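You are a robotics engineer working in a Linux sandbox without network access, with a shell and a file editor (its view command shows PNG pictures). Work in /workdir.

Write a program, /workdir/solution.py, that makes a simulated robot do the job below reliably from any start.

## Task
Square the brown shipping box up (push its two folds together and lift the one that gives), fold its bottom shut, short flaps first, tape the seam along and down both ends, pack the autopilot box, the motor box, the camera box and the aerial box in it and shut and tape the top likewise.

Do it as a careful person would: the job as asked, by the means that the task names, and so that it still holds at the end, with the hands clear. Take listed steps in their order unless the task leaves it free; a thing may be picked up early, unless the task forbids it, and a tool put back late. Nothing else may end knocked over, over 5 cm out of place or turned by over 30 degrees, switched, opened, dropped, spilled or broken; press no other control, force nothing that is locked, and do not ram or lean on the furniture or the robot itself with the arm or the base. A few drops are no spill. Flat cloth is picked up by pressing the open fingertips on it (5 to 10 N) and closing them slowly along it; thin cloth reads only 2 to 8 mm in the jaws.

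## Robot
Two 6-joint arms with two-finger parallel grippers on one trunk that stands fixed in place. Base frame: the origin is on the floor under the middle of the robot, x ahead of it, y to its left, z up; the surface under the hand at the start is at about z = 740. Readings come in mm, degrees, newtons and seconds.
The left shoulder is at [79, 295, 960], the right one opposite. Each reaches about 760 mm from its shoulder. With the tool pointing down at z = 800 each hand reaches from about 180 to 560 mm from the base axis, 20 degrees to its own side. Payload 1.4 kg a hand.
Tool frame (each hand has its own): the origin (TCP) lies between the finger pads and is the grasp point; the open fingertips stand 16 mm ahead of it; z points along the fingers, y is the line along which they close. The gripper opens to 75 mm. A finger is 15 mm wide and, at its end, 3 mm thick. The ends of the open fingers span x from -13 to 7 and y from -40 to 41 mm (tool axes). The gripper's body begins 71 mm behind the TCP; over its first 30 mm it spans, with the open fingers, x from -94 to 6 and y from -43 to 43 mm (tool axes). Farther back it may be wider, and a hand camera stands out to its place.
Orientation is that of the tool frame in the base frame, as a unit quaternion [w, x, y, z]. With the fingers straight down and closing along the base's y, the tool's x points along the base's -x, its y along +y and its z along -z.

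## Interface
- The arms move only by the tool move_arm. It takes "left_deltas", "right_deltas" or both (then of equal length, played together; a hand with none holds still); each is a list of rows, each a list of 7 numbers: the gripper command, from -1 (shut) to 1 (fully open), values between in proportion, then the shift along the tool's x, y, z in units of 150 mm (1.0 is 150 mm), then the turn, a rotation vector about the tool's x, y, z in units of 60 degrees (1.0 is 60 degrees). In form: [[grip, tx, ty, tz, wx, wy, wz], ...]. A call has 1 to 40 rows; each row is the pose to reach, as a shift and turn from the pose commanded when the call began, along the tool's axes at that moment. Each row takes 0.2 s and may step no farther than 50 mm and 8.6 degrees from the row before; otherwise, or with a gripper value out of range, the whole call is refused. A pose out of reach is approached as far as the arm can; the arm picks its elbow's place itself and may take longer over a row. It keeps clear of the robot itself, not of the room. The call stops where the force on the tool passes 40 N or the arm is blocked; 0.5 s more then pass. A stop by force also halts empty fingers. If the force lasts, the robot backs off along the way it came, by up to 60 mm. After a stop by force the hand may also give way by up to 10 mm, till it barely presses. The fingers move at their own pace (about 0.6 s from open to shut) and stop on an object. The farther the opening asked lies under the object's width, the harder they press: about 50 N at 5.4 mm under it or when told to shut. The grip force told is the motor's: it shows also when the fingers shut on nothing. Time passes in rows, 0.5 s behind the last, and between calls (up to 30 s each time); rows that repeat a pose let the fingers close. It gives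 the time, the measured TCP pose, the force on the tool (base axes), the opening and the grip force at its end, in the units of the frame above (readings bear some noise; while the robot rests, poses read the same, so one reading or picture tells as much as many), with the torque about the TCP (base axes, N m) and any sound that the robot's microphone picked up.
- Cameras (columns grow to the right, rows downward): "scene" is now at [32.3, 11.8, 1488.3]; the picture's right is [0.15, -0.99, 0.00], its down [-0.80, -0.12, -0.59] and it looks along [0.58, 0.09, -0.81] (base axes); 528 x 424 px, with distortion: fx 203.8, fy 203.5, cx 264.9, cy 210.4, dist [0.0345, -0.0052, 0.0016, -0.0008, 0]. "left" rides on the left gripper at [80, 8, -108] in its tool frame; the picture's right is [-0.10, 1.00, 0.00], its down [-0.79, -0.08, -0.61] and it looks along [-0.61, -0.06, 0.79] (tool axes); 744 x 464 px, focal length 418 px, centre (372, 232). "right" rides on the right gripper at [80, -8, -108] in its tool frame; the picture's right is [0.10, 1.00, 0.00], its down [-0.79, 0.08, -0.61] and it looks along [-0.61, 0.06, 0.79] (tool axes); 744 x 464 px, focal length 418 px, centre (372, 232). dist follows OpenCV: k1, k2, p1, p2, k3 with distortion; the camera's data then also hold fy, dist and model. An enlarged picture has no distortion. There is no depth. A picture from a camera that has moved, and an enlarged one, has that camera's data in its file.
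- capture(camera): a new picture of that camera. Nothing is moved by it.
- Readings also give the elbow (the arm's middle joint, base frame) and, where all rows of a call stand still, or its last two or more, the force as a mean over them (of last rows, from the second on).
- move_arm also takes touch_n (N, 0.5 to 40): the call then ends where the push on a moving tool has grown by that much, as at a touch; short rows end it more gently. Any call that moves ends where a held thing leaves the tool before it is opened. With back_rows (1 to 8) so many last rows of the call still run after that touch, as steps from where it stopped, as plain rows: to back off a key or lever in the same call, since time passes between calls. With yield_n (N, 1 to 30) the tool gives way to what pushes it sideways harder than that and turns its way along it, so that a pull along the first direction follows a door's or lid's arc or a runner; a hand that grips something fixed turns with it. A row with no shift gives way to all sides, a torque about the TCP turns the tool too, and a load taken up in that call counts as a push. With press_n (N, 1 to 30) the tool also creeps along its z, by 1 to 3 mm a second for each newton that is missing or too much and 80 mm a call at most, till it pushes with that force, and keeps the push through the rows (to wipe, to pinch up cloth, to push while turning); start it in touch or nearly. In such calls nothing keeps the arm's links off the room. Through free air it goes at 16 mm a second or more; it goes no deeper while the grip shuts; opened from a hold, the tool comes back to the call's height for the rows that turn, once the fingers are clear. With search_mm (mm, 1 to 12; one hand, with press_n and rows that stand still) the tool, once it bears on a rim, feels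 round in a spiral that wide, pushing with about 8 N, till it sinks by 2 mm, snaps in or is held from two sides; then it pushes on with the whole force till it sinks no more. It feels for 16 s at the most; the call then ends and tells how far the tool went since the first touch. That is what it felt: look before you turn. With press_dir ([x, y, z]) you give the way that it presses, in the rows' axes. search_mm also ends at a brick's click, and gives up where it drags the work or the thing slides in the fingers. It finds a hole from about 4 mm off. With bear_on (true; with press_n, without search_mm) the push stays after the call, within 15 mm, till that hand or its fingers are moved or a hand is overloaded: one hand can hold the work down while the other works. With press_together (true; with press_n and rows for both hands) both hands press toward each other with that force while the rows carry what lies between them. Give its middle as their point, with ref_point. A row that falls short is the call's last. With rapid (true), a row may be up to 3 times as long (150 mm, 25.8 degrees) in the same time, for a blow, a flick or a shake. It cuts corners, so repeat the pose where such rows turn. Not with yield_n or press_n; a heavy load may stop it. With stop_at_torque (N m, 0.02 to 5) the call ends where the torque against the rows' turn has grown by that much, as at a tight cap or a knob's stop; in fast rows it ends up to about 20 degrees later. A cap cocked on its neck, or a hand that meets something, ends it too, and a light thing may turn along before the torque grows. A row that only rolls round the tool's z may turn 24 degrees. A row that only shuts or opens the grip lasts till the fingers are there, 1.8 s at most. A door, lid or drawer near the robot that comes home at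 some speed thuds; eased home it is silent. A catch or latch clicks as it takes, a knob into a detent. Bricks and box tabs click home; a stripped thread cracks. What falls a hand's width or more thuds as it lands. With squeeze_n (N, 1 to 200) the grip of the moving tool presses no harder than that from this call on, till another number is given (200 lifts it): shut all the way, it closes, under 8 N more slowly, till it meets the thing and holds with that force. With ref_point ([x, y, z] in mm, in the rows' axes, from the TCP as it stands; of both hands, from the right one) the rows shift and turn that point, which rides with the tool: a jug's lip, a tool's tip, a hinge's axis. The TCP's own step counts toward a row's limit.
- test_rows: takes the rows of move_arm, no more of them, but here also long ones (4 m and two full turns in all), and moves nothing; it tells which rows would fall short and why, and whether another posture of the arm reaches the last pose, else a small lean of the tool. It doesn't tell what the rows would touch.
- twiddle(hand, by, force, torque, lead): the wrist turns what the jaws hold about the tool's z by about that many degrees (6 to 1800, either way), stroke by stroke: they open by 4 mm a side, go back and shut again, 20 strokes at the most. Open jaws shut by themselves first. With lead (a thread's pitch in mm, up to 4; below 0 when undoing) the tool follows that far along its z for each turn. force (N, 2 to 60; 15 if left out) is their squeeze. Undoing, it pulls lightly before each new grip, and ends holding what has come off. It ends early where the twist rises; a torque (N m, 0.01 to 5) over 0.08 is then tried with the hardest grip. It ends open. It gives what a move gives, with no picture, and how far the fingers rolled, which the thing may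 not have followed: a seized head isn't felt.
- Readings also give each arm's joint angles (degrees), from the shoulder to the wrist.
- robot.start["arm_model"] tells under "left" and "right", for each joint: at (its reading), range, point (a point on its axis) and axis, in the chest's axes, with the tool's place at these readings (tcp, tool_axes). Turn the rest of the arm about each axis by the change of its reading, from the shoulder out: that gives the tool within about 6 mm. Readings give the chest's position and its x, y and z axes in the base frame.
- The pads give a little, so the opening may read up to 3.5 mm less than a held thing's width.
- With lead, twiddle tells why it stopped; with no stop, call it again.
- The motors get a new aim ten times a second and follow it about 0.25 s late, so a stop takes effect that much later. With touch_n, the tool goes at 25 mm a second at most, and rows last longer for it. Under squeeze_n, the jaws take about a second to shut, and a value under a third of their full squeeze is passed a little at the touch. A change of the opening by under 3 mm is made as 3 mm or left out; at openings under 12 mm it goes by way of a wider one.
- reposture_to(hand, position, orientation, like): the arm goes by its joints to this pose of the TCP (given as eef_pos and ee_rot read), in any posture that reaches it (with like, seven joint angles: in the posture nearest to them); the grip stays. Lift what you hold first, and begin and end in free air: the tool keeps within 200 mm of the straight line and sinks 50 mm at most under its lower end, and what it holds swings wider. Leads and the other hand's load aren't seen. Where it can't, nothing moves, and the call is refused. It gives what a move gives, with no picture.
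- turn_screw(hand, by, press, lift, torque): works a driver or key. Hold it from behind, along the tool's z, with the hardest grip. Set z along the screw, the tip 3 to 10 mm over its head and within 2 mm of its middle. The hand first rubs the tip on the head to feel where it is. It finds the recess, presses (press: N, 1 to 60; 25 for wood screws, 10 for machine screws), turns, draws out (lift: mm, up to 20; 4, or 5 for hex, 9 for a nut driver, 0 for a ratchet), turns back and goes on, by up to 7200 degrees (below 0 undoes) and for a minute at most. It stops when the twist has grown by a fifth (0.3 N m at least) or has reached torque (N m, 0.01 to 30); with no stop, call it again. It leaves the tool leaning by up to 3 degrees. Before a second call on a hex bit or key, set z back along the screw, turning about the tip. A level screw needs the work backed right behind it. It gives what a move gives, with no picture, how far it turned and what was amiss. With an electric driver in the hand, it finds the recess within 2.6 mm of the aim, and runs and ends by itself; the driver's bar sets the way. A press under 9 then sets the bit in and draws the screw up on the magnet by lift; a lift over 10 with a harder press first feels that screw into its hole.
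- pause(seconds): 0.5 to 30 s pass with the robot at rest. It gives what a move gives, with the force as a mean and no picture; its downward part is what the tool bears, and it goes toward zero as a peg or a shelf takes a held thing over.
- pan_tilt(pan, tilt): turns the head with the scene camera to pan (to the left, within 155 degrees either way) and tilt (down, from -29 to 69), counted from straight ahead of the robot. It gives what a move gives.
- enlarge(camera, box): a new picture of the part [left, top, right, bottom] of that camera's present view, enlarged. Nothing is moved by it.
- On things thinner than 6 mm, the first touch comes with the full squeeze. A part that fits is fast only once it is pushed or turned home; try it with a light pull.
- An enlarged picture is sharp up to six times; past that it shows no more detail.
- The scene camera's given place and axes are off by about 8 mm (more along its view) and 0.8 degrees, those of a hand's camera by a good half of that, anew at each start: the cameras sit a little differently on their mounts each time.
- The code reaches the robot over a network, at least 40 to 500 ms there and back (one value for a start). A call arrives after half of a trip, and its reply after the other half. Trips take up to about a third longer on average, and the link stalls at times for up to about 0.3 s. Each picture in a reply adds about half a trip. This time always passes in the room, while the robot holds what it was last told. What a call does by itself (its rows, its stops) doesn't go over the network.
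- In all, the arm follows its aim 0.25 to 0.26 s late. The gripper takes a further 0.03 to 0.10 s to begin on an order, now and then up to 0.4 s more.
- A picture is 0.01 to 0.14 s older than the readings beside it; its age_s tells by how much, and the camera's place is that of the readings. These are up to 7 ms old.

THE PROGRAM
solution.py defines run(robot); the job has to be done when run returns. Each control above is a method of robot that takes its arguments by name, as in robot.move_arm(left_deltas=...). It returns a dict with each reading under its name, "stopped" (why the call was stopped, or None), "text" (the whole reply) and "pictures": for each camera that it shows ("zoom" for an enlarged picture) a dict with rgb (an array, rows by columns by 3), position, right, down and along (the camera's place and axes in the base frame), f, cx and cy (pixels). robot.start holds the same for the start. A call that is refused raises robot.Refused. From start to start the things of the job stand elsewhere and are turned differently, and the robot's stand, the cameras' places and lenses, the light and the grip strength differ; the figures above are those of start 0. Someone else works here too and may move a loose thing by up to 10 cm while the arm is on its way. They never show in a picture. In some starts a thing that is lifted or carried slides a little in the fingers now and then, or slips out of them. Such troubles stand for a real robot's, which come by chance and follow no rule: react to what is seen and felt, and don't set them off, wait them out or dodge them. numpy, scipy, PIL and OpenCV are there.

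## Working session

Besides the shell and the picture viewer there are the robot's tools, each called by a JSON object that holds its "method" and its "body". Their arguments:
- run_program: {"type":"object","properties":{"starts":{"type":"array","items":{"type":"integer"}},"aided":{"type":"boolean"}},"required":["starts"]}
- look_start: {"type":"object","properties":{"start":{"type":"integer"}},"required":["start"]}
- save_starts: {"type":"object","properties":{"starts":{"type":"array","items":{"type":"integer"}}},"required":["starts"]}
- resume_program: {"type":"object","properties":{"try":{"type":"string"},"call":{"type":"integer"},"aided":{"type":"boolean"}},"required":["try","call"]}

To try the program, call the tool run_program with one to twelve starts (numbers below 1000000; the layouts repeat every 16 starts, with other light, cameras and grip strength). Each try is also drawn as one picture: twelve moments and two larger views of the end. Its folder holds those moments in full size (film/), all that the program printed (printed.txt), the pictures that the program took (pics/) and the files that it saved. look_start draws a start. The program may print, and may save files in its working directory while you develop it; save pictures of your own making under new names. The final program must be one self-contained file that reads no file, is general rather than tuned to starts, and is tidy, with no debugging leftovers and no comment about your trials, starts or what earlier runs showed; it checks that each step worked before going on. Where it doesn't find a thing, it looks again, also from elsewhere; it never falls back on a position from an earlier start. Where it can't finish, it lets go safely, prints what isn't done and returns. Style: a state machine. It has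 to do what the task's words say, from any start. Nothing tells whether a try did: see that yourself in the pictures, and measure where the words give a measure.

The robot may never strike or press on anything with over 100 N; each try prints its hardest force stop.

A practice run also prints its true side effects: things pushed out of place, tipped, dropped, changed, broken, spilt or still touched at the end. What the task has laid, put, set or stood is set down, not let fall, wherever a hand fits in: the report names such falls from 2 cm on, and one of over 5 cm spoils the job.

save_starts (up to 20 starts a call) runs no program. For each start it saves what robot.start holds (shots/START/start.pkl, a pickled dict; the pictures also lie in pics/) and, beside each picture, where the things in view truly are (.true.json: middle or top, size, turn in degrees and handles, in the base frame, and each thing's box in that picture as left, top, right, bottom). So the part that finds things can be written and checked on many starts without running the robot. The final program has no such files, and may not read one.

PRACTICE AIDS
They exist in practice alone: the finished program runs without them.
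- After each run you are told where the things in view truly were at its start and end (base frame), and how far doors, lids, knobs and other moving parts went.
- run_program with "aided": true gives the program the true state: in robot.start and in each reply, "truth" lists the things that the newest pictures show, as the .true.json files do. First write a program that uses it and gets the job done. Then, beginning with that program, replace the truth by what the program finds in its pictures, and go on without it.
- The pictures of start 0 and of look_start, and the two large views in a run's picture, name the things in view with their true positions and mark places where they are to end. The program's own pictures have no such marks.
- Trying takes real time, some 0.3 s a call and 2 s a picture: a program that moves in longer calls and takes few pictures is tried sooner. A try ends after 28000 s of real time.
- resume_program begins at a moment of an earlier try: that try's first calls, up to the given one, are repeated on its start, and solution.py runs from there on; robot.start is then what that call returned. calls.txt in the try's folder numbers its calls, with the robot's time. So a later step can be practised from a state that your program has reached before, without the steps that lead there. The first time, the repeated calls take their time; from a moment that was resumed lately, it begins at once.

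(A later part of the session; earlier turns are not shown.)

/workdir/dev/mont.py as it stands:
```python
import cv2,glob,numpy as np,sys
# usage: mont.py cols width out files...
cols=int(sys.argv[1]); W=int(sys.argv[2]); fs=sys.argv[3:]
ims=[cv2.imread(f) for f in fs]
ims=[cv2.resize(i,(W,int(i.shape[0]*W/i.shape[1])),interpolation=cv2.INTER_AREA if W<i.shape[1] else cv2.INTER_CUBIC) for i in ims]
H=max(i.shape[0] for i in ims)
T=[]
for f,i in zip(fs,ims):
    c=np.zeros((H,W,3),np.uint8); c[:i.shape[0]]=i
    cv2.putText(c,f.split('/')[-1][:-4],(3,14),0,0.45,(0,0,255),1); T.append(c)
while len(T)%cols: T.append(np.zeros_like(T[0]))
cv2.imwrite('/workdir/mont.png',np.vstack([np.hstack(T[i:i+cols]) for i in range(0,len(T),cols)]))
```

{"method": "run_program", "body": {"starts": [528,529,530,531,532,533,534,535,536,537,538,539]}}

```text
start 528: the program ran to its end; ended at 1127 s after 697 calls; force stops 0; side effects: none; picture: runs/113_start528/film.png
truly, at the start (base frame, mm): brown shipping box middle [480.0, -45.0, 742.0], turned -90.0 degrees; autopilot box middle [521.0, 154.0, 755.0], turned -159.0 degrees; brown shipping box inside top [435.0, -45.0, 818.0], turned -90.0 degrees; motor box middle [712.0, 251.0, 760.0], turned 121.0 degrees; camera box middle [673.0, 111.0, 757.0], turned 44.0 degrees; aerial box middle [602.0, 276.0, 755.0], turned -121.0 degrees; brown shipping box front bottom flap middle [391.0, -45.0, 742.0], turned to 0.0 degrees (shut 90.0, open 0.0); brown shipping box left bottom flap middle [395.0, -10.0, 748.0], turned to 0.0 degrees (shut 90.0, open 0.0); brown shipping box back bottom flap middle [391.0, -195.0, 751.0], turned to 0.0 degrees (shut 90.0, open 0.0); brown shipping box left wall middle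 [480.0, -10.0, 748.0], turned to 2.0 degrees (shut 90.0, open 0.0); brown shipping box back wall middle [480.0, -195.0, 751.0], turned to 178.0 degrees (shut 90.0, open 0.0); brown shipping box left top flap middle [565.0, -10.0, 748.0], turned to 0.0 degrees (shut 90.0, open 0.0); brown shipping box front top flap middle [569.0, -45.0, 742.0], turned to 0.0 degrees (shut 90.0, open 0.0); brown shipping box back top flap middle [569.0, -195.0, 751.0], turned to 0.0 degrees (shut 90.0, open 0.0)
truly, at the end (base frame, mm): brown shipping box middle [509.0, -53.0, 792.0], turned -38.0 degrees; aerial box middle [531.0, -112.0, 762.0], turned 147.0 degrees
truly, parts that move: brown shipping box front bottom flap turns from 90 (shut) to 0 (open) degrees: 0 at the start, -1.2 to 90.3 on the way, 90 at the end; brown shipping box left bottom flap turns from 90 (shut) to 0 (open) degrees: 0 at the start, -0.4 to 151.2 on the way, 89.7 at the end; brown shipping box back bottom flap turns from 90 (shut) to 0 (open) degrees: 0 at the start, 0 to 90.4 on the way, 90 at the end; brown shipping box left wall turns from 90 (shut) to 0 (open) degrees: 2 at the start, 2 to 135 on the way, 90.2 at the end; brown shipping box back wall turns from 90 (shut) to 0 (open) degrees: 178 at the start, 45 to 178 on the way, 89.8 at the end; brown shipping box left top flap turns from 90 (shut) to 0 (open) degrees: 0 at the start, -1.5 to 143.5 on the way, 90 at the end; brown shipping box front top flap turns from 90 (shut) to 0 (open) degrees: 0 at the start, -6.4 to 90.3 on the way, 90.3 at the end; brown shipping box back top flap turns from 90 (shut) to 0 (open) degrees: 0 at the start, -10.1 to 90.3 on the way, 90 at the end
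pack: the autopilot box is no longer where it was

start 529: the program ran to its end; ended at 1164 s after 679 calls; force stops 0; side effects: none; picture: runs/113_start529/film.png
truly, at the start (base frame, mm): brown shipping box middle [378.0, -268.0, 742.0], turned -1.0 degrees; autopilot box middle [307.0, 15.0, 755.0], turned -75.0 degrees; brown shipping box inside top [377.0, -313.0, 818.0], turned -1.0 degrees; motor box middle [243.0, -93.0, 760.0], turned -96.0 degrees; camera box middle [407.0, 35.0, 757.0], turned 126.0 degrees; aerial box middle [556.0, 53.0, 755.0], turned -120.0 degrees; brown shipping box left wall middle [343.0, -268.0, 748.0], turned to 2.0 degrees (shut 90.0, open 0.0); brown shipping box left bottom flap middle [341.0, -353.0, 748.0], turned to 0.0 degrees (shut 90.0, open 0.0); brown shipping box left top flap middle [344.0, -183.0, 748.0], turned to 0.0 degrees (shut 90.0, open 0.0); brown shipping box front bottom flap middle [376.0, -357.0, 742.0], turned to 0.0 degrees (shut 90.0, open 0.0); brown shipping box front top flap middle [379.0, -179.0, 742.0], turned to 0.0 degrees (shut 90.0, open 0.0); brown shipping box back wall middle [528.0, -270.0, 751.0], turned to 178.0 degrees (shut 90.0, open 0.0); brown shipping box back bottom flap middle [526.0, -359.0, 751.0], turned to 0.0 degrees (shut 90.0, open 0.0); brown shipping box back top flap middle [529.0, -182.0, 751.0], turned to 0.0 degrees (shut 90.0, open 0.0)
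truly, at the end (base frame, mm): brown shipping box middle [511.0, -59.0, 792.0], turned -40.0 degrees; aerial box middle [530.0, -118.0, 762.0], turned 145.0 degrees
truly, parts that move: brown shipping box left wall turns from 90 (shut) to 0 (open) degrees: 2 at the start, 2 to 135 on the way, 90.3 at the end; brown shipping box left bottom flap turns from 90 (shut) to 0 (open) degrees: 0 at the start, -1.1 to 153.5 on the way, 89.7 at the end; brown shipping box left top flap turns from 90 (shut) to 0 (open) degrees: 0 at the start, -1.6 to 143.6 on the way, 90 at the end; brown shipping box front bottom flap turns from 90 (shut) to 0 (open) degrees: 0 at the start, -1.3 to 90.3 on the way, 90 at the end; brown shipping box front top flap turns from 90 (shut) to 0 (open) degrees: 0 at the start, -7.9 to 90.3 on the way, 90.3 at the end; brown shipping box back wall turns from 90 (shut) to 0 (open) degrees: 178 at the start, 45 to 178 on the way, 89.7 at the end; brown shipping box back bottom flap turns from 90 (shut) to 0 (open) degrees: 0 at the start, 0 to 90.3 on the way, 90 at the end; brown shipping box back top flap turns from 90 (shut) to 0 (open) degrees: 0 at the start, -10.2 to 90.3 on the way, 89.9 at the end

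start 530: the program ran to its end; ended at 1079 s after 668 calls; force stops 0; side effects: none; picture: runs/113_start530/film.png
truly, at the start (base frame, mm): brown shipping box middle [433.0, -257.0, 742.0], turned -90.0 degrees; autopilot box middle [479.0, 141.0, 755.0], turned -3.0 degrees; brown shipping box inside top [389.0, -258.0, 818.0], turned -90.0 degrees; motor box middle [324.0, 155.0, 760.0], turned 19.0 degrees; camera box middle [385.0, -77.0, 757.0], turned 33.0 degrees; aerial box middle [539.0, 46.0, 755.0], turned -146.0 degrees; brown shipping box left bottom flap middle [348.0, -223.0, 748.0], turned to 0.0 degrees (shut 90.0, open 0.0); brown shipping box front bottom flap middle [345.0, -258.0, 742.0], turned to 0.0 degrees (shut 90.0, open 0.0); brown shipping box left wall middle [433.0, -222.0, 748.0], turned to 2.0 degrees (shut 90.0, open 0.0); brown shipping box left top flap middle [518.0, -221.0, 748.0], turned to 0.0 degrees (shut 90.0, open 0.0); brown shipping box back bottom flap middle [346.0, -408.0, 751.0], turned to 0.0 degrees (shut 90.0, open 0.0); brown shipping box front top flap middle [522.0, -257.0, 742.0], turned to 0.0 degrees (shut 90.0, open 0.0); brown shipping box back wall middle [435.0, -407.0, 751.0], turned to 178.0 degrees (shut 90.0, open 0.0); brown shipping box back top flap middle [523.0, -406.0, 751.0], turned to 0.0 degrees (shut 90.0, open 0.0); leaflet middle [741.0, -241.0, 873.0], turned -94.0 degrees
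truly, at the end (base frame, mm): brown shipping box middle [509.0, -56.0, 792.0], turned -39.0 degrees; aerial box middle [531.0, -115.0, 762.0], turned 146.0 degrees
truly, parts that move: brown shipping box left bottom flap turns from 90 (shut) to 0 (open) degrees: 0 at the start, -1.1 to 153.5 on the way, 89.7 at the end; brown shipping box front bottom flap turns from 90 (shut) to 0 (open) degrees: 0 at the start, -1.7 to 90.4 on the way, 90 at the end; brown shipping box left wall turns from 90 (shut) to 0 (open) degrees: 2 at the start, 2 to 135 on the way, 90.3 at the end; brown shipping box left top flap turns from 90 (shut) to 0 (open) degrees: 0 at the start, -1.5 to 143.5 on the way, 90 at the end; brown shipping box back bottom flap turns from 90 (shut) to 0 (open) degrees: 0 at the start, 0 to 90.4 on the way, 90 at the end; brown shipping box front top flap turns from 90 (shut) to 0 (open) degrees: 0 at the start, -6.7 to 90.3 on the way, 90.3 at the end; brown shipping box back wall turns from 90 (shut) to 0 (open) degrees: 178 at the start, 45 to 178 on the way, 89.7 at the end; brown shipping box back top flap turns from 90 (shut) to 0 (open) degrees: 0 at the start, -10.2 to 90.3 on the way, 89.9 at the end

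start 531: the program ran to its end; ended at 997 s after 669 calls; force stops 0; side effects: none; picture: runs/113_start531/film.png
truly, at the start (base frame, mm): brown shipping box middle [433.0, -64.0, 742.0], turned -90.0 degrees; autopilot box middle [334.0, 151.0, 755.0], turned 113.0 degrees; brown shipping box inside top [389.0, -64.0, 818.0], turned -90.0 degrees; motor box middle [576.0, 230.0, 760.0], turned 79.0 degrees; camera box middle [478.0, 144.0, 757.0], turned 5.0 degrees; aerial box middle [615.0, 132.0, 755.0], turned -86.0 degrees; brown shipping box left bottom flap middle [348.0, -29.0, 748.0], turned to 0.0 degrees (shut 90.0, open 0.0); brown shipping box front bottom flap middle [344.0, -64.0, 742.0], turned to 0.0 degrees (shut 90.0, open 0.0); brown shipping box back bottom flap middle [344.0, -214.0, 751.0], turned to 0.0 degrees (shut 90.0, open 0.0); brown shipping box left wall middle [433.0, -29.0, 748.0], turned to 2.0 degrees (shut 90.0, open 0.0); brown shipping box back wall middle [433.0, -214.0, 751.0], turned to 178.0 degrees (shut 90.0, open 0.0); brown shipping box left top flap middle [518.0, -29.0, 748.0], turned to 0.0 degrees (shut 90.0, open 0.0); brown shipping box front top flap middle [522.0, -64.0, 742.0], turned to 0.0 degrees (shut 90.0, open 0.0); brown shipping box back top flap middle [522.0, -214.0, 751.0], turned to 0.0 degrees (shut 90.0, open 0.0)
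truly, at the end (base frame, mm): brown shipping box middle [508.0, -50.0, 792.0], turned -37.0 degrees; aerial box middle [536.0, -106.0, 762.0], turned -30.0 degrees
truly, parts that move: brown shipping box left bottom flap turns from 90 (shut) to 0 (open) degrees: 0 at the start, 0 to 153.6 on the way, 89.7 at the end; brown shipping box front bottom flap turns from 90 (shut) to 0 (open) degrees: 0 at the start, -0.7 to 90.3 on the way, 90 at the end; brown shipping box back bottom flap turns from 90 (shut) to 0 (open) degrees: 0 at the start, 0 to 90.3 on the way, 90 at the end; brown shipping box left wall turns from 90 (shut) to 0 (open) degrees: 2 at the start, 2 to 135 on the way, 90.3 at the end; brown shipping box back wall turns from 90 (shut) to 0 (open) degrees: 178 at the start, 45 to 178 on the way, 89.7 at the end; brown shipping box left top flap turns from 90 (shut) to 0 (open) degrees: 0 at the start, -1.5 to 143.5 on the way, 90 at the end; brown shipping box front top flap turns from 90 (shut) to 0 (open) degrees: 0 at the start, -7.8 to 90.3 on the way, 90.3 at the end; brown shipping box back top flap turns from 90 (shut) to 0 (open) degrees: 0 at the start, -10.5 to 90.3 on the way, 90 at the end

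start 532: the program ran to its end; ended at 997 s after 639 calls; force stops 0; side effects: none; picture: runs/113_start532/film.png
truly, at the start (base frame, mm): brown shipping box middle [406.0, -73.0, 742.0], turned -60.0 degrees; autopilot box middle [319.0, 166.0, 755.0], turned 80.0 degrees; brown shipping box inside top [367.0, -96.0, 818.0], turned -60.0 degrees; motor box middle [428.0, 309.0, 760.0], turned 86.0 degrees; camera box middle [341.0, 288.0, 757.0], turned -178.0 degrees; aerial box middle [480.0, 168.0, 755.0], turned -115.0 degrees; brown shipping box left bottom flap middle [315.0, -86.0, 748.0], turned to 0.0 degrees (shut 90.0, open 0.0); brown shipping box front bottom flap middle [329.0, -118.0, 742.0], turned to 0.0 degrees (shut 90.0, open 0.0); brown shipping box left wall middle [388.0, -43.0, 748.0], turned to 2.0 degrees (shut 90.0, open 0.0); brown shipping box left top flap middle [461.0, 0.0, 748.0], turned to 0.0 degrees (shut 90.0, open 0.0); brown shipping box front top flap middle [482.0, -28.0, 742.0], turned to 0.0 degrees (shut 90.0, open 0.0); brown shipping box back bottom flap middle [405.0, -247.0, 751.0], turned to 0.0 degrees (shut 90.0, open 0.0); brown shipping box back wall middle [482.0, -202.0, 751.0], turned to 178.0 degrees (shut 90.0, open 0.0); brown shipping box back top flap middle [558.0, -157.0, 751.0], turned to 0.0 degrees (shut 90.0, open 0.0)
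truly, at the end (base frame, mm): brown shipping box middle [506.0, -53.0, 792.0], turned -38.0 degrees; aerial box middle [529.0, -109.0, 762.0], turned -34.0 degrees
truly, parts that move: brown shipping box left bottom flap turns from 90 (shut) to 0 (open) degrees: 0 at the start, -0.4 to 149.4 on the way, 89.7 at the end; brown shipping box front bottom flap turns from 90 (shut) to 0 (open) degrees: 0 at the start, -0.9 to 90.3 on the way, 90 at the end; brown shipping box left wall turns from 90 (shut) to 0 (open) degrees: 2 at the start, 2 to 135 on the way, 90.3 at the end; brown shipping box left top flap turns from 90 (shut) to 0 (open) degrees: 0 at the start, -1.5 to 143.5 on the way, 90 at the end; brown shipping box front top flap turns from 90 (shut) to 0 (open) degrees: 0 at the start, -8 to 90.3 on the way, 90.3 at the end; brown shipping box back bottom flap turns from 90 (shut) to 0 (open) degrees: 0 at the start, 0 to 90.3 on the way, 90 at the end; brown shipping box back wall turns from 90 (shut) to 0 (open) degrees: 178 at the start, 45 to 178 on the way, 89.7 at the end; brown shipping box back top flap turns from 90 (shut) to 0 (open) degrees: 0 at the start, -10.6 to 90.3 on the way, 90 at the end

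start 533: the program ran to its end; ended at 1081 s after 658 calls; force stops 0; side effects: none; picture: runs/113_start533/film.png
truly, at the start (base frame, mm): brown shipping box middle [365.0, -161.0, 742.0], turned -78.0 degrees; autopilot box middle [351.0, 182.0, 755.0], turned -93.0 degrees; brown shipping box inside top [321.0, -170.0, 818.0], turned -78.0 degrees; motor box middle [647.0, 125.0, 760.0], turned 15.0 degrees; camera box middle [528.0, 95.0, 757.0], turned -65.0 degrees; aerial box middle [477.0, 302.0, 755.0], turned -38.0 degrees; brown shipping box left wall middle [357.0, -126.0, 748.0], turned to 2.0 degrees (shut 90.0, open 0.0); brown shipping box left bottom flap middle [274.0, -144.0, 748.0], turned to 0.0 degrees (shut 90.0, open 0.0); brown shipping box front bottom flap middle [278.0, -179.0, 742.0], turned to 0.0 degrees (shut 90.0, open 0.0); brown shipping box left top flap middle [441.0, -109.0, 748.0], turned to 0.0 degrees (shut 90.0, open 0.0); brown shipping box front top flap middle [452.0, -142.0, 742.0], turned to 0.0 degrees (shut 90.0, open 0.0); brown shipping box back wall middle [396.0, -307.0, 751.0], turned to 178.0 degrees (shut 90.0, open 0.0); brown shipping box back bottom flap middle [309.0, -326.0, 751.0], turned to 0.0 degrees (shut 90.0, open 0.0); brown shipping box back top flap middle [483.0, -289.0, 751.0], turned to 0.0 degrees (shut 90.0, open 0.0); red tape gun middle [447.0, -536.0, 769.0], turned -1.0 degrees; leaflet middle [767.0, -231.0, 873.0], turned -103.0 degrees
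truly, at the end (base frame, mm): brown shipping box middle [515.0, -58.0, 792.0], turned -39.0 degrees; aerial box middle [536.0, -119.0, 762.0], turned -36.0 degrees; red tape gun middle [448.0, -540.0, 769.0], turned 1.0 degrees
truly, parts that move: brown shipping box left wall turns from 90 (shut) to 0 (open) degrees: 2 at the start, 2 to 135 on the way, 90.3 at the end; brown shipping box left bottom flap turns from 90 (shut) to 0 (open) degrees: 0 at the start, -0.7 to 151.3 on the way, 89.7 at the end; brown shipping box front bottom flap turns from 90 (shut) to 0 (open) degrees: 0 at the start, -1 to 90.4 on the way, 90 at the end; brown shipping box left top flap turns from 90 (shut) to 0 (open) degrees: 0 at the start, -1.5 to 143.6 on the way, 90 at the end; brown shipping box front top flap turns from 90 (shut) to 0 (open) degrees: 0 at the start, -7.3 to 90.3 on the way, 90.3 at the end; brown shipping box back wall turns from 90 (shut) to 0 (open) degrees: 178 at the start, 45 to 178 on the way, 89.7 at the end; brown shipping box back bottom flap turns from 90 (shut) to 0 (open) degrees: 0 at the start, 0 to 90.4 on the way, 90 at the end; brown shipping box back top flap turns from 90 (shut) to 0 (open) degrees: 0 at the start, -10 to 90.3 on the way, 89.9 at the end

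start 534: the program ran to its end; ended at 1052 s after 676 calls; force stops 0; side effects: none; picture: runs/113_start534/film.png
truly, at the start (base frame, mm): autopilot box middle [461.0, -108.0, 755.0], turned 83.0 degrees; brown shipping box inside top [236.0, -174.0, 818.0], turned -76.0 degrees; motor box middle [404.0, 94.0, 760.0], turned 108.0 degrees; camera box middle [302.0, 110.0, 757.0], turned 57.0 degrees; aerial box middle [573.0, 82.0, 755.0], turned -11.0 degrees; brown shipping box back wall middle [314.0, -309.0, 751.0], turned to 178.0 degrees (shut 90.0, open 0.0); brown shipping box back top flap middle [401.0, -288.0, 751.0], turned to 0.0 degrees (shut 90.0, open 0.0); brown shipping box back bottom flap middle [228.0, -330.0, 751.0], turned to 0.0 degrees (shut 90.0, open 0.0); brown shipping box left wall middle [271.0, -129.0, 748.0], turned to 2.0 degrees (shut 90.0, open 0.0); brown shipping box front top flap middle [365.0, -143.0, 742.0], turned to 0.0 degrees (shut 90.0, open 0.0); brown shipping box left top flap middle [353.0, -109.0, 748.0], turned to 0.0 degrees (shut 90.0, open 0.0); brown shipping box left bottom flap middle [188.0, -149.0, 748.0], turned to 0.0 degrees (shut 90.0, open 0.0); red tape gun middle [417.0, -525.0, 769.0], turned -4.0 degrees; leaflet middle [699.0, -212.0, 873.0], turned -78.0 degrees
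truly, at the end (base frame, mm): brown shipping box middle [499.0, -47.0, 792.0], turned -35.0 degrees; aerial box middle [527.0, -103.0, 762.0], turned -28.0 degrees; red tape gun middle [423.0, -532.0, 769.0], turned -1.0 degrees
truly, parts that move: brown shipping box back wall turns from 90 (shut) to 0 (open) degrees: 178 at the start, 45 to 178 on the way, 89.7 at the end; brown shipping box back top flap turns from 90 (shut) to 0 (open) degrees: 0 at the start, -9.9 to 90.3 on the way, 90 at the end; brown shipping box back bottom flap turns from 90 (shut) to 0 (open) degrees: 0 at the start, -1 to 90.4 on the way, 90 at the end; brown shipping box left wall turns from 90 (shut) to 0 (open) degrees: 2 at the start, 2 to 135 on the way, 90.3 at the end; brown shipping box front top flap turns from 90 (shut) to 0 (open) degrees: 0 at the start, -7.2 to 90.3 on the way, 90.3 at the end; brown shipping box left top flap turns from 90 (shut) to 0 (open) degrees: 0 at the start, -1.5 to 143.6 on the way, 90 at the end; brown shipping box left bottom flap turns from 90 (shut) to 0 (open) degrees: 0 at the start, -0.5 to 154.4 on the way, 89.7 at the end; brown shipping box front bottom flap turns from 90 (shut) to 0 (open) degrees: 0 at the start, 0 to 90.3 on the way, 90 at the end

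start 535: the program ran to its end; ended at 1481 s after 787 calls; force stops 1, the hardest at 40 N; side effects: none; picture: runs/113_start535/film.png
truly, at the start (base frame, mm): brown shipping box middle [517.0, -102.0, 742.0], turned -82.0 degrees; autopilot box middle [574.0, 237.0, 755.0], turned 15.0 degrees; brown shipping box inside top [473.0, -108.0, 818.0], turned -82.0 degrees; motor box middle [379.0, 159.0, 760.0], turned -34.0 degrees; camera box middle [491.0, 109.0, 757.0], turned 153.0 degrees; aerial box middle [611.0, 132.0, 755.0], turned 28.0 degrees; brown shipping box left bottom flap middle [428.0, -78.0, 748.0], turned to 0.0 degrees (shut 90.0, open 0.0); brown shipping box front bottom flap middle [429.0, -114.0, 742.0], turned to 0.0 degrees (shut 90.0, open 0.0); brown shipping box back bottom flap middle [449.0, -262.0, 751.0], turned to 0.0 degrees (shut 90.0, open 0.0); brown shipping box left wall middle [512.0, -67.0, 748.0], turned to 2.0 degrees (shut 90.0, open 0.0); brown shipping box back wall middle [537.0, -250.0, 751.0], turned to 178.0 degrees (shut 90.0, open 0.0); brown shipping box left top flap middle [596.0, -55.0, 748.0], turned to 0.0 degrees (shut 90.0, open 0.0); brown shipping box front top flap middle [605.0, -90.0, 742.0], turned to 0.0 degrees (shut 90.0, open 0.0); brown shipping box back top flap middle [625.0, -238.0, 751.0], turned to 0.0 degrees (shut 90.0, open 0.0)
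truly, at the end (base frame, mm): brown shipping box middle [506.0, -53.0, 792.0], turned -37.0 degrees; aerial box middle [528.0, -109.0, 762.0], turned -33.0 degrees
truly, parts that move: brown shipping box left bottom flap turns from 90 (shut) to 0 (open) degrees: 0 at the start, -0.9 to 152.9 on the way, 89.7 at the end; brown shipping box front bottom flap turns from 90 (shut) to 0 (open) degrees: 0 at the start, -0.1 to 90.3 on the way, 90 at the end; brown shipping box back bottom flap turns from 90 (shut) to 0 (open) degrees: 0 at the start, 0 to 90.4 on the way, 90 at the end; brown shipping box left wall turns from 90 (shut) to 0 (open) degrees: 2 at the start, 2 to 135 on the way, 90.2 at the end; brown shipping box back wall turns from 90 (shut) to 0 (open) degrees: 178 at the start, 45 to 178 on the way, 89.8 at the end; brown shipping box left top flap turns from 90 (shut) to 0 (open) degrees: 0 at the start, 0 to 143.6 on the way, 90 at the end; brown shipping box front top flap turns from 90 (shut) to 0 (open) degrees: 0 at the start, -7.3 to 90.3 on the way, 90.3 at the end; brown shipping box back top flap turns from 90 (shut) to 0 (open) degrees: 0 at the start, -10.4 to 90.3 on the way, 89.9 at the end
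clear: a move was stopped: stopped in row 4 (left hand): the force on the tool passed its limit at 40 N (the readings are from after the stop); the commanded pose is now the measured one
pack: a move was stopped: stopped in row 7 (left hand): the held thing left the tool; the commanded pose is now the measured one

start 536: the program ran to its end; ended at 967 s after 649 calls; force stops 0; side effects: none; picture: runs/113_start536/film.png
truly, at the start (base frame, mm): brown shipping box middle [432.0, -5.0, 742.0], turned -74.0 degrees; autopilot box middle [319.0, 205.0, 755.0], turned -103.0 degrees; brown shipping box inside top [389.0, -17.0, 818.0], turned -74.0 degrees; motor box middle [700.0, 182.0, 760.0], turned 86.0 degrees; camera box middle [434.0, 303.0, 757.0], turned -150.0 degrees; aerial box middle [536.0, 271.0, 755.0], turned 127.0 degrees; brown shipping box front bottom flap middle [346.0, -28.0, 742.0], turned to 0.0 degrees (shut 90.0, open 0.0); brown shipping box left bottom flap middle [341.0, 6.0, 748.0], turned to 0.0 degrees (shut 90.0, open 0.0); brown shipping box back bottom flap middle [387.0, -173.0, 751.0], turned to 0.0 degrees (shut 90.0, open 0.0); brown shipping box left wall middle [423.0, 29.0, 748.0], turned to 2.0 degrees (shut 90.0, open 0.0); brown shipping box back wall middle [472.0, -149.0, 751.0], turned to 178.0 degrees (shut 90.0, open 0.0); brown shipping box left top flap middle [504.0, 52.0, 748.0], turned to 0.0 degrees (shut 90.0, open 0.0); brown shipping box front top flap middle [518.0, 19.0, 742.0], turned to 0.0 degrees (shut 90.0, open 0.0); brown shipping box back top flap middle [558.0, -125.0, 751.0], turned to 0.0 degrees (shut 90.0, open 0.0)
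truly, at the end (base frame, mm): brown shipping box middle [508.0, -57.0, 792.0], turned -38.0 degrees; aerial box middle [529.0, -116.0, 762.0], turned 147.0 degrees
truly, parts that move: brown shipping box front bottom flap turns from 90 (shut) to 0 (open) degrees: 0 at the start, -0.1 to 90.3 on the way, 90 at the end; brown shipping box left bottom flap turns from 90 (shut) to 0 (open) degrees: 0 at the start, -0.6 to 149.3 on the way, 89.7 at the end; brown shipping box back bottom flap turns from 90 (shut) to 0 (open) degrees: 0 at the start, 0 to 90.3 on the way, 90 at the end; brown shipping box left wall turns from 90 (shut) to 0 (open) degrees: 2 at the start, 2 to 135 on the way, 90.4 at the end; brown shipping box back wall turns from 90 (shut) to 0 (open) degrees: 178 at the start, 45 to 178 on the way, 89.6 at the end; brown shipping box left top flap turns from 90 (shut) to 0 (open) degrees: 0 at the start, -1.6 to 143.5 on the way, 90 at the end; brown shipping box front top flap turns from 90 (shut) to 0 (open) degrees: 0 at the start, -7.5 to 90.3 on the way, 90.3 at the end; brown shipping box back top flap turns from 90 (shut) to 0 (open) degrees: 0 at the start, -9.7 to 90.3 on the way, 90 at the end
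pack: the autopilot box does not get to the floor

start 537: the program ran to its end; ended at 1198 s after 687 calls; force stops 0; side effects: none; picture: runs/113_start537/film.png
truly, at the start (base frame, mm): brown shipping box middle [439.0, -217.0, 742.0], turned -60.0 degrees; autopilot box middle [618.0, 56.0, 755.0], turned 27.0 degrees; brown shipping box inside top [400.0, -239.0, 818.0], turned -60.0 degrees; motor box middle [471.0, -26.0, 760.0], turned -90.0 degrees; camera box middle [331.0, 7.0, 757.0], turned -120.0 degrees; aerial box middle [367.0, 169.0, 755.0], turned 8.0 degrees; brown shipping box left bottom flap middle [348.0, -229.0, 748.0], turned to 0.0 degrees (shut 90.0, open 0.0); brown shipping box front bottom flap middle [362.0, -261.0, 742.0], turned to 0.0 degrees (shut 90.0, open 0.0); brown shipping box left wall middle [422.0, -187.0, 748.0], turned to 2.0 degrees (shut 90.0, open 0.0); brown shipping box back bottom flap middle [437.0, -391.0, 751.0], turned to 0.0 degrees (shut 90.0, open 0.0); brown shipping box back wall middle [514.0, -347.0, 751.0], turned to 178.0 degrees (shut 90.0, open 0.0); brown shipping box left top flap middle [495.0, -144.0, 748.0], turned to 0.0 degrees (shut 90.0, open 0.0); brown shipping box front top flap middle [516.0, -173.0, 742.0], turned to 0.0 degrees (shut 90.0, open 0.0); brown shipping box back top flap middle [591.0, -303.0, 751.0], turned to 0.0 degrees (shut 90.0, open 0.0)
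truly, at the end (base frame, mm): brown shipping box middle [510.0, -55.0, 792.0], turned -38.0 degrees; aerial box middle [531.0, -113.0, 762.0], turned -34.0 degrees
truly, parts that move: brown shipping box left bottom flap turns from 90 (shut) to 0 (open) degrees: 0 at the start, 0 to 154.6 on the way, 89.7 at the end; brown shipping box front bottom flap turns from 90 (shut) to 0 (open) degrees: 0 at the start, -1.2 to 90.4 on the way, 90 at the end; brown shipping box left wall turns from 90 (shut) to 0 (open) degrees: 2 at the start, 2 to 135 on the way, 90.2 at the end; brown shipping box back bottom flap turns from 90 (shut) to 0 (open) degrees: 0 at the start, -1.3 to 90.4 on the way, 90 at the end; brown shipping box back wall turns from 90 (shut) to 0 (open) degrees: 178 at the start, 45 to 178 on the way, 89.8 at the end; brown shipping box left top flap turns from 90 (shut) to 0 (open) degrees: 0 at the start, -1.5 to 143.6 on the way, 90 at the end; brown shipping box front top flap turns from 90 (shut) to 0 (open) degrees: 0 at the start, -7.3 to 90.3 on the way, 90.3 at the end; brown shipping box back top flap turns from 90 (shut) to 0 (open) degrees: 0 at the start, -10.2 to 90.3 on the way, 89.9 at the end

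start 538: the program ran to its end; ended at 1058 s after 671 calls; force stops 0; side effects: none; picture: runs/113_start538/film.png
truly, at the start (base frame, mm): brown shipping box middle [344.0, -114.0, 742.0], turned -5.0 degrees; autopilot box middle [303.0, 138.0, 755.0], turned -157.0 degrees; brown shipping box inside top [340.0, -159.0, 818.0], turned -5.0 degrees; motor box middle [379.0, 233.0, 760.0], turned -9.0 degrees; camera box middle [422.0, 124.0, 757.0], turned -176.0 degrees; aerial box middle [539.0, 126.0, 755.0], turned 8.0 degrees; brown shipping box left wall middle [309.0, -111.0, 748.0], turned to 2.0 degrees (shut 90.0, open 0.0); brown shipping box left top flap middle [317.0, -26.0, 748.0], turned to 0.0 degrees (shut 90.0, open 0.0); brown shipping box left bottom flap middle [301.0, -196.0, 748.0], turned to 0.0 degrees (shut 90.0, open 0.0); brown shipping box front top flap middle [352.0, -26.0, 742.0], turned to 0.0 degrees (shut 90.0, open 0.0); brown shipping box front bottom flap middle [336.0, -203.0, 742.0], turned to 0.0 degrees (shut 90.0, open 0.0); brown shipping box back wall middle [493.0, -128.0, 751.0], turned to 178.0 degrees (shut 90.0, open 0.0); brown shipping box back top flap middle [502.0, -40.0, 751.0], turned to 0.0 degrees (shut 90.0, open 0.0); brown shipping box back bottom flap middle [485.0, -216.0, 751.0], turned to 0.0 degrees (shut 90.0, open 0.0); brown shipping box right top flap middle [536.0, -47.0, 744.0], turned to -0.0 degrees (shut 90.0, open 0.0)
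truly, at the end (base frame, mm): brown shipping box middle [506.0, -53.0, 792.0], turned -36.0 degrees; aerial box middle [532.0, -109.0, 762.0], turned 150.0 degrees; red tape gun middle [422.0, -473.0, 769.0], turned -8.0 degrees
truly, parts that move: brown shipping box left wall turns from 90 (shut) to 0 (open) degrees: 2 at the start, 2 to 135 on the way, 90.3 at the end; brown shipping box left top flap turns from 90 (shut) to 0 (open) degrees: 0 at the start, -1.5 to 143.5 on the way, 90 at the end; brown shipping box left bottom flap turns from 90 (shut) to 0 (open) degrees: 0 at the start, -1.2 to 149.4 on the way, 89.7 at the end; brown shipping box front top flap turns from 90 (shut) to 0 (open) degrees: 0 at the start, -7.6 to 90.3 on the way, 90.3 at the end; brown shipping box front bottom flap turns from 90 (shut) to 0 (open) degrees: 0 at the start, 0 to 90.3 on the way, 90 at the end; brown shipping box back wall turns from 90 (shut) to 0 (open) degrees: 178 at the start, 45 to 178 on the way, 89.7 at the end; brown shipping box back top flap turns from 90 (shut) to 0 (open) degrees: 0 at the start, -10.6 to 90.3 on the way, 90 at the end; brown shipping box back bottom flap turns from 90 (shut) to 0 (open) degrees: 0 at the start, -0.5 to 90.3 on the way, 90 at the end
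stow_gun: a move was stopped: stopped in row 3 (right hand): the held thing left the tool; the commanded pose is now the measured one

start 539: the program ran to its end; ended at 1603 s after 893 calls; force stops 0; side effects: none; picture: runs/113_start539/film.png
truly, at the start (base frame, mm): autopilot box middle [427.0, 19.0, 755.0], turned -172.0 degrees; brown shipping box inside top [377.0, -229.0, 818.0], turned -101.0 degrees; motor box middle [641.0, 4.0, 760.0], turned -121.0 degrees; camera box middle [499.0, 112.0, 757.0], turned 165.0 degrees; aerial box middle [611.0, 157.0, 755.0], turned -99.0 degrees; brown shipping box left bottom flap middle [343.0, -187.0, 748.0], turned to 0.0 degrees (shut 90.0, open 0.0); brown shipping box front bottom flap middle [333.0, -221.0, 742.0], turned to 0.0 degrees (shut 90.0, open 0.0); brown shipping box left wall middle [427.0, -203.0, 748.0], turned to 2.0 degrees (shut 90.0, open 0.0); brown shipping box back bottom flap middle [305.0, -368.0, 751.0], turned to 0.0 degrees (shut 90.0, open 0.0); brown shipping box back wall middle [392.0, -384.0, 751.0], turned to 178.0 degrees (shut 90.0, open 0.0); brown shipping box left top flap middle [510.0, -218.0, 748.0], turned to 0.0 degrees (shut 90.0, open 0.0); brown shipping box front top flap middle [508.0, -254.0, 742.0], turned to 0.0 degrees (shut 90.0, open 0.0); brown shipping box back top flap middle [480.0, -401.0, 751.0], turned to 0.0 degrees (shut 90.0, open 0.0)
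truly, at the end (base frame, mm): brown shipping box middle [506.0, -50.0, 792.0], turned -37.0 degrees; aerial box middle [529.0, -103.0, 762.0], turned 147.0 degrees
truly, parts that move: brown shipping box left bottom flap turns from 90 (shut) to 0 (open) degrees: 0 at the start, -0.8 to 154 on the way, 89.7 at the end; brown shipping box front bottom flap turns from 90 (shut) to 0 (open) degrees: 0 at the start, -0.1 to 90.3 on the way, 90 at the end; brown shipping box left wall turns from 90 (shut) to 0 (open) degrees: 2 at the start, 2 to 135 on the way, 90.3 at the end; brown shipping box back bottom flap turns from 90 (shut) to 0 (open) degrees: 0 at the start, -0.1 to 90.4 on the way, 90 at the end; brown shipping box back wall turns from 90 (shut) to 0 (open) degrees: 178 at the start, 45 to 178 on the way, 89.7 at the end; brown shipping box left top flap turns from 90 (shut) to 0 (open) degrees: 0 at the start, -1.4 to 143.7 on the way, 90 at the end; brown shipping box front top flap turns from 90 (shut) to 0 (open) degrees: 0 at the start, -8.3 to 90.3 on the way, 90.3 at the end; brown shipping box back top flap turns from 90 (shut) to 0 (open) degrees: 0 at the start, -10.9 to 90.3 on the way, 89.9 at the end
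clear: the aerial box is no longer where it was
clear: a move was stopped: stopped in row 10 (left hand): the held thing left the tool; the commanded pose is now the measured one
not done: put the tape gun back
```

```bash
cd /workdir; f=""; for d in runs/113_start*; do f="$f $(ls $d/pics/*zoom*.png | sort -V | tail -1)"; done; python3 dev/mont.py 4 480 $f; cat runs/113_start539/printed.txt; ls runs/113_start539; tail -130 runs/113_start539/calls.txt | cut -c1-150 | awk 'NR%2==0'
```

```text
clear: the aerial box is no longer where it was
clear: a move was stopped: stopped in row 10 (left hand): the held thing left the tool; the commanded pose is now the measured one
not done: put the tape gun back
calls.txt
film
film.png
pics
printed.txt
solution.py
765 1307.3 s enlarge
767 1312.1 s enlarge
769 1316.3 s move_arm
771 1323.0 s move_arm
773 1327.8 s move_arm
775 1331.0 s move_arm
777 1334.7 s move_arm
779 1339.4 s enlarge
781 1344.2 s enlarge
783 1348.4 s move_arm
785 1355.4 s move_arm
787 1360.1 s move_arm
789 1363.2 s move_arm
791 1366.9 s move_arm
793 1371.6 s enlarge
795 1376.4 s enlarge
797 1380.8 s move_arm
799 1387.8 s move_arm
801 1392.5 s move_arm
803 1395.6 s move_arm
805 1399.3 s move_arm
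807 1404.0 s enlarge
809 1408.8 s enlarge
811 1413.0 s move_arm
813 1419.9 s move_arm
815 1424.6 s move_arm
817 1428.7 s move_arm
819 1432.3 s move_arm
821 1437.1 s enlarge
823 1441.9 s enlarge
825 1446.1 s move_arm
827 1453.0 s move_arm
829 1457.7 s move_arm
831 1460.8 s move_arm
833 1464.5 s move_arm
835 1469.3 s enlarge
837 1474.0 s enlarge
839 1478.2 s move_arm
841 1485.1 s move_arm
843 1490.1 s move_arm
845 1493.2 s move_arm
847 1496.8 s move_arm
849 1501.6 s enlarge
851 1506.3 s enlarge
853 1510.6 s move_arm
855 1517.5 s move_arm
857 1522.2 s move_arm
859 1525.3 s move_arm
861 1529.0 s move_arm
863 1533.8 s enlarge
865 1538.5 s enlarge
867 1542.8 s move_arm
869 1549.8 s move_arm
871 1554.5 s move_arm
873 1557.7 s move_arm
875 1561.4 s move_arm
877 1566.2 s enlarge
879 1570.9 s enlarge
881 1575.2 s move_arm
883 1582.1 s move_arm
885 1586.8 s move_arm
887 1590.0 s move_arm
889 1593.8 s move_arm
891 1596.8 s move_arm
893 1602.7 s move_arm
```

View /workdir/mont.png

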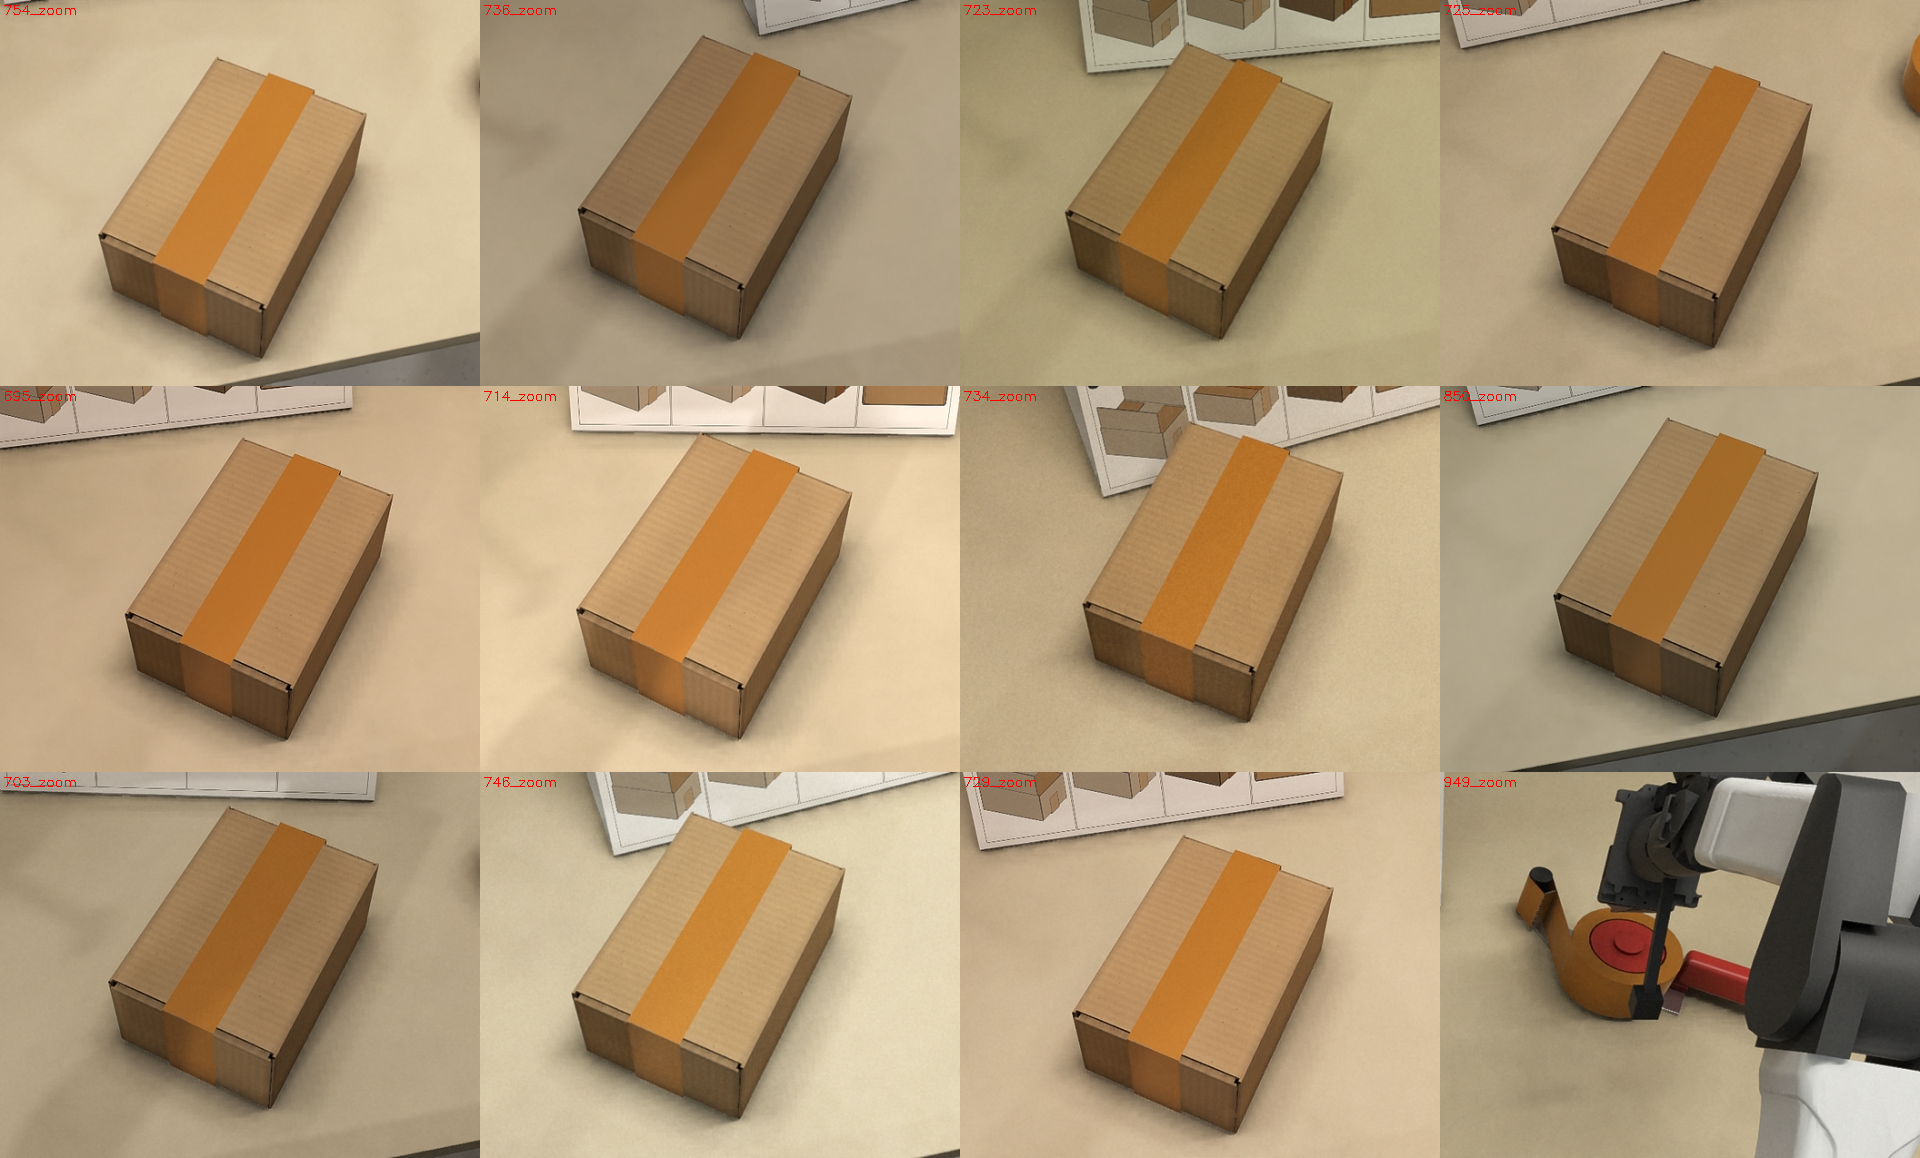

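View /workdir/runs/113_start539/film.png

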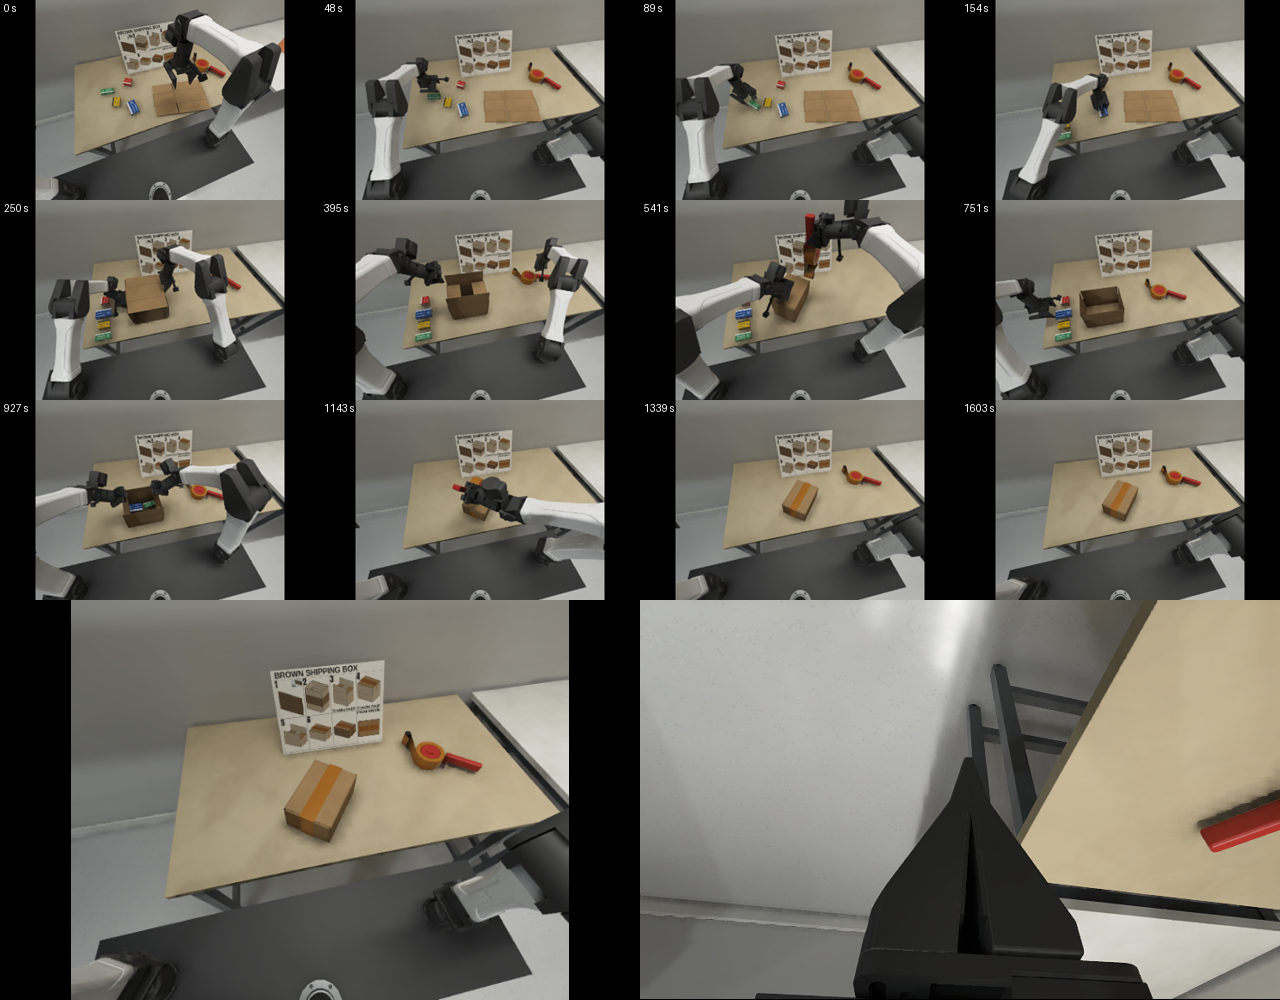

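```bash
cd /workdir; grep -n "def " solution.py | sed -n 1,400p | awk -F'def ' '{printf "%s%s; ", $1, $2}' | sed -E 's/\([^)]*\)://g; s/: +/:/g' | cut -c1-4000; echo; grep -n "def ready_gun" solution.py
```

```text
28:vec; 32:unit; 36:sin; 40:cos; 44:rx; 48:ry; 52:rz; 56:bearing; 60:wrap; 64:corners; 68:grid; 79:__init__; 83:at; 86:all; 89:local; 92:moved; 95:toward; 98:near; 105:__init__; 109:distance; 114:lean; 134:arm_base; 138:forward; 152:inverse; 169:plate_room; 179:__init__(self, p=None, R=None, grip=None, push=(0, 0, 0), at=TIP):; 182:after; 186:point; 189:shifted(self, by, grip=None, push=(0, 0, 0)):; 192:back; 195:wrench; 202:gap; 207:point_aim(point, R, grip=SHUT, push=(0, 0, 0), at=TIP):; 214:__init__; 221:bear(self, weight=0.0, at=(0, 0, 0), bulk=()):; 225:read; 232:adjust; 237:pose; 241:rest; 246:point; 249:error; 252:joints; 255:margins; 261:leeway; 264:reachable; 266:leant; 274:azimuth; 277:posed; 280:balls; 288:room(self, aim, blocks, others=()):; 295:route; 314:way; 322:straight; 327:command; 343:correct; 349:rows_needed; 362:__init__; 369:__init__; 373:go; 398:do; 405:travel; 416:meet; 425:commands; 434:at_once; 442:send; 477:note; 485:resync; 495:wait; 498:settle; 517:tube; 523:carton; 535:cuboid; 539:gun; 551:__init__(self, name, colour, shape, form=(), *other_forms):; 556:period; 562:tipped; 565:solids; 568:block; 571:footprint; 576:reform; 580:small_box; 591:tints; 597:grown; 601:opened; 606:hulls; 615:table_tint; 631:__init__(self, picture, table, shift=(0, 0, 0), twist=np.eye(3)):; 646:pixels; 650:on_level; 654:scale; 658:sample; 662:cover; 668:hide_arms; 677:hide; 681:any; 684:votes; 705:fit; 707:score; 725:agreement; 735:find(self, thing, seeds, loose=()):; 737:shape; 748:blobs; 757:patches; 763:fingertip; 789:__init__; 793:turn; 800:look; 812:from_hand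; 817:calibrate; 821:arm; 826:misses; 868:crease; 876:__init__(self, start, ahead, inward, length, pitches, force=ROLLING, beside=(-8, 8, -16, 16, -24, 24)):; 880:spot; 894:__init__; 900:aim; 903:above; 906:toppling; 914:holds; 917:bulk; 926:__init__; 941:blocks; 945:travel; 949:choose; 953:withdraw; 958:stand_aside; 961:park; 964:look_for; 973:glance(self, thing, loose=(), lead=-1.0, least=SURE):; 987:seeds; 994:note; 1004:search(self, thing, view, loose=()):; 1014:peer; 1026:locate(self, thing, loose=()):; 1035:find_box(self, loose=()):; 1039:recognise; 1052:approach; 1060:sight; 1068:sight_held; 1077:on_table; 1085:calibrate; 1101:survey; 1122:tell_ends; 1126:darkness; 1134:lane; 1140:packing_block; 1143:fits; 1150:grasps; 1157:packing_grasp; 1162:spots; 1164:awkwardness; 1182:carrying; 1195:carry; 1200:shift; 1207:make_room; 1219:fetch; 1223:tip; 1247:pick; 1264:put; 1275:clear; 1294:drag; 1308:tips; 1323:drag_holds; 1325:holds; 1340:raising; 1350:square; 1357:tip(h, u, z, push=(0, 0, 0)):; 1360:squeeze; 1364:arc; 1391:check_square; 1399:overbend; 1405:pin; 1408:push; 1428:stand; 1433:pinch; 1439:entering; 1466:check_stand; 1471:turn; 1478:tips; 1489:turn_over; 1495:pins; 1516:check_over; 1531:on_flap; 1537:slide; 1541:pinch; 1555:bring_home(self, loose=()):; 1563:spread; 1569:push; 1583:swivel; 1595:short_flaps; 1601:push; 1629:long_flaps; 1633:tilted; 1659:hold; 1666:press; 1683:gun_aim; 1686:grip_gun; 1699:take_gun; 1707:leave_gun; 1718:carry_gun; 1720:leeway; 1730:right_gun; 1736:raised; 1739:lowered; 1765:drag_gun; 1772:tip; 1780:move_gun; 1787:gun_at; 1791:ready_gun; 1798:stow_gun; 1806:roller_aim(self, spot, pitch, push=(0, 0, 0)):; 1813:pinning; 1817:eased; 1820:lateness; 1831:progress; 1835:press_roller; 1842:set_roller; 1849:land; 1861:seek; 1876:roll; 1893:tape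; 1910:tape_seam; 1921:tape_end; 1946:check_tape; 1955:tape_seen; 1964:fallen_in; 1974:uncover; 1976:free; 1985:pack; 2008:insert; 2014:over; 2040:finish; 2048:relax; 2056:draw_back; 2063:let_go; 2087:run; 2103:give_up; 2125:run; 

1791:    def ready_gun(self):
```

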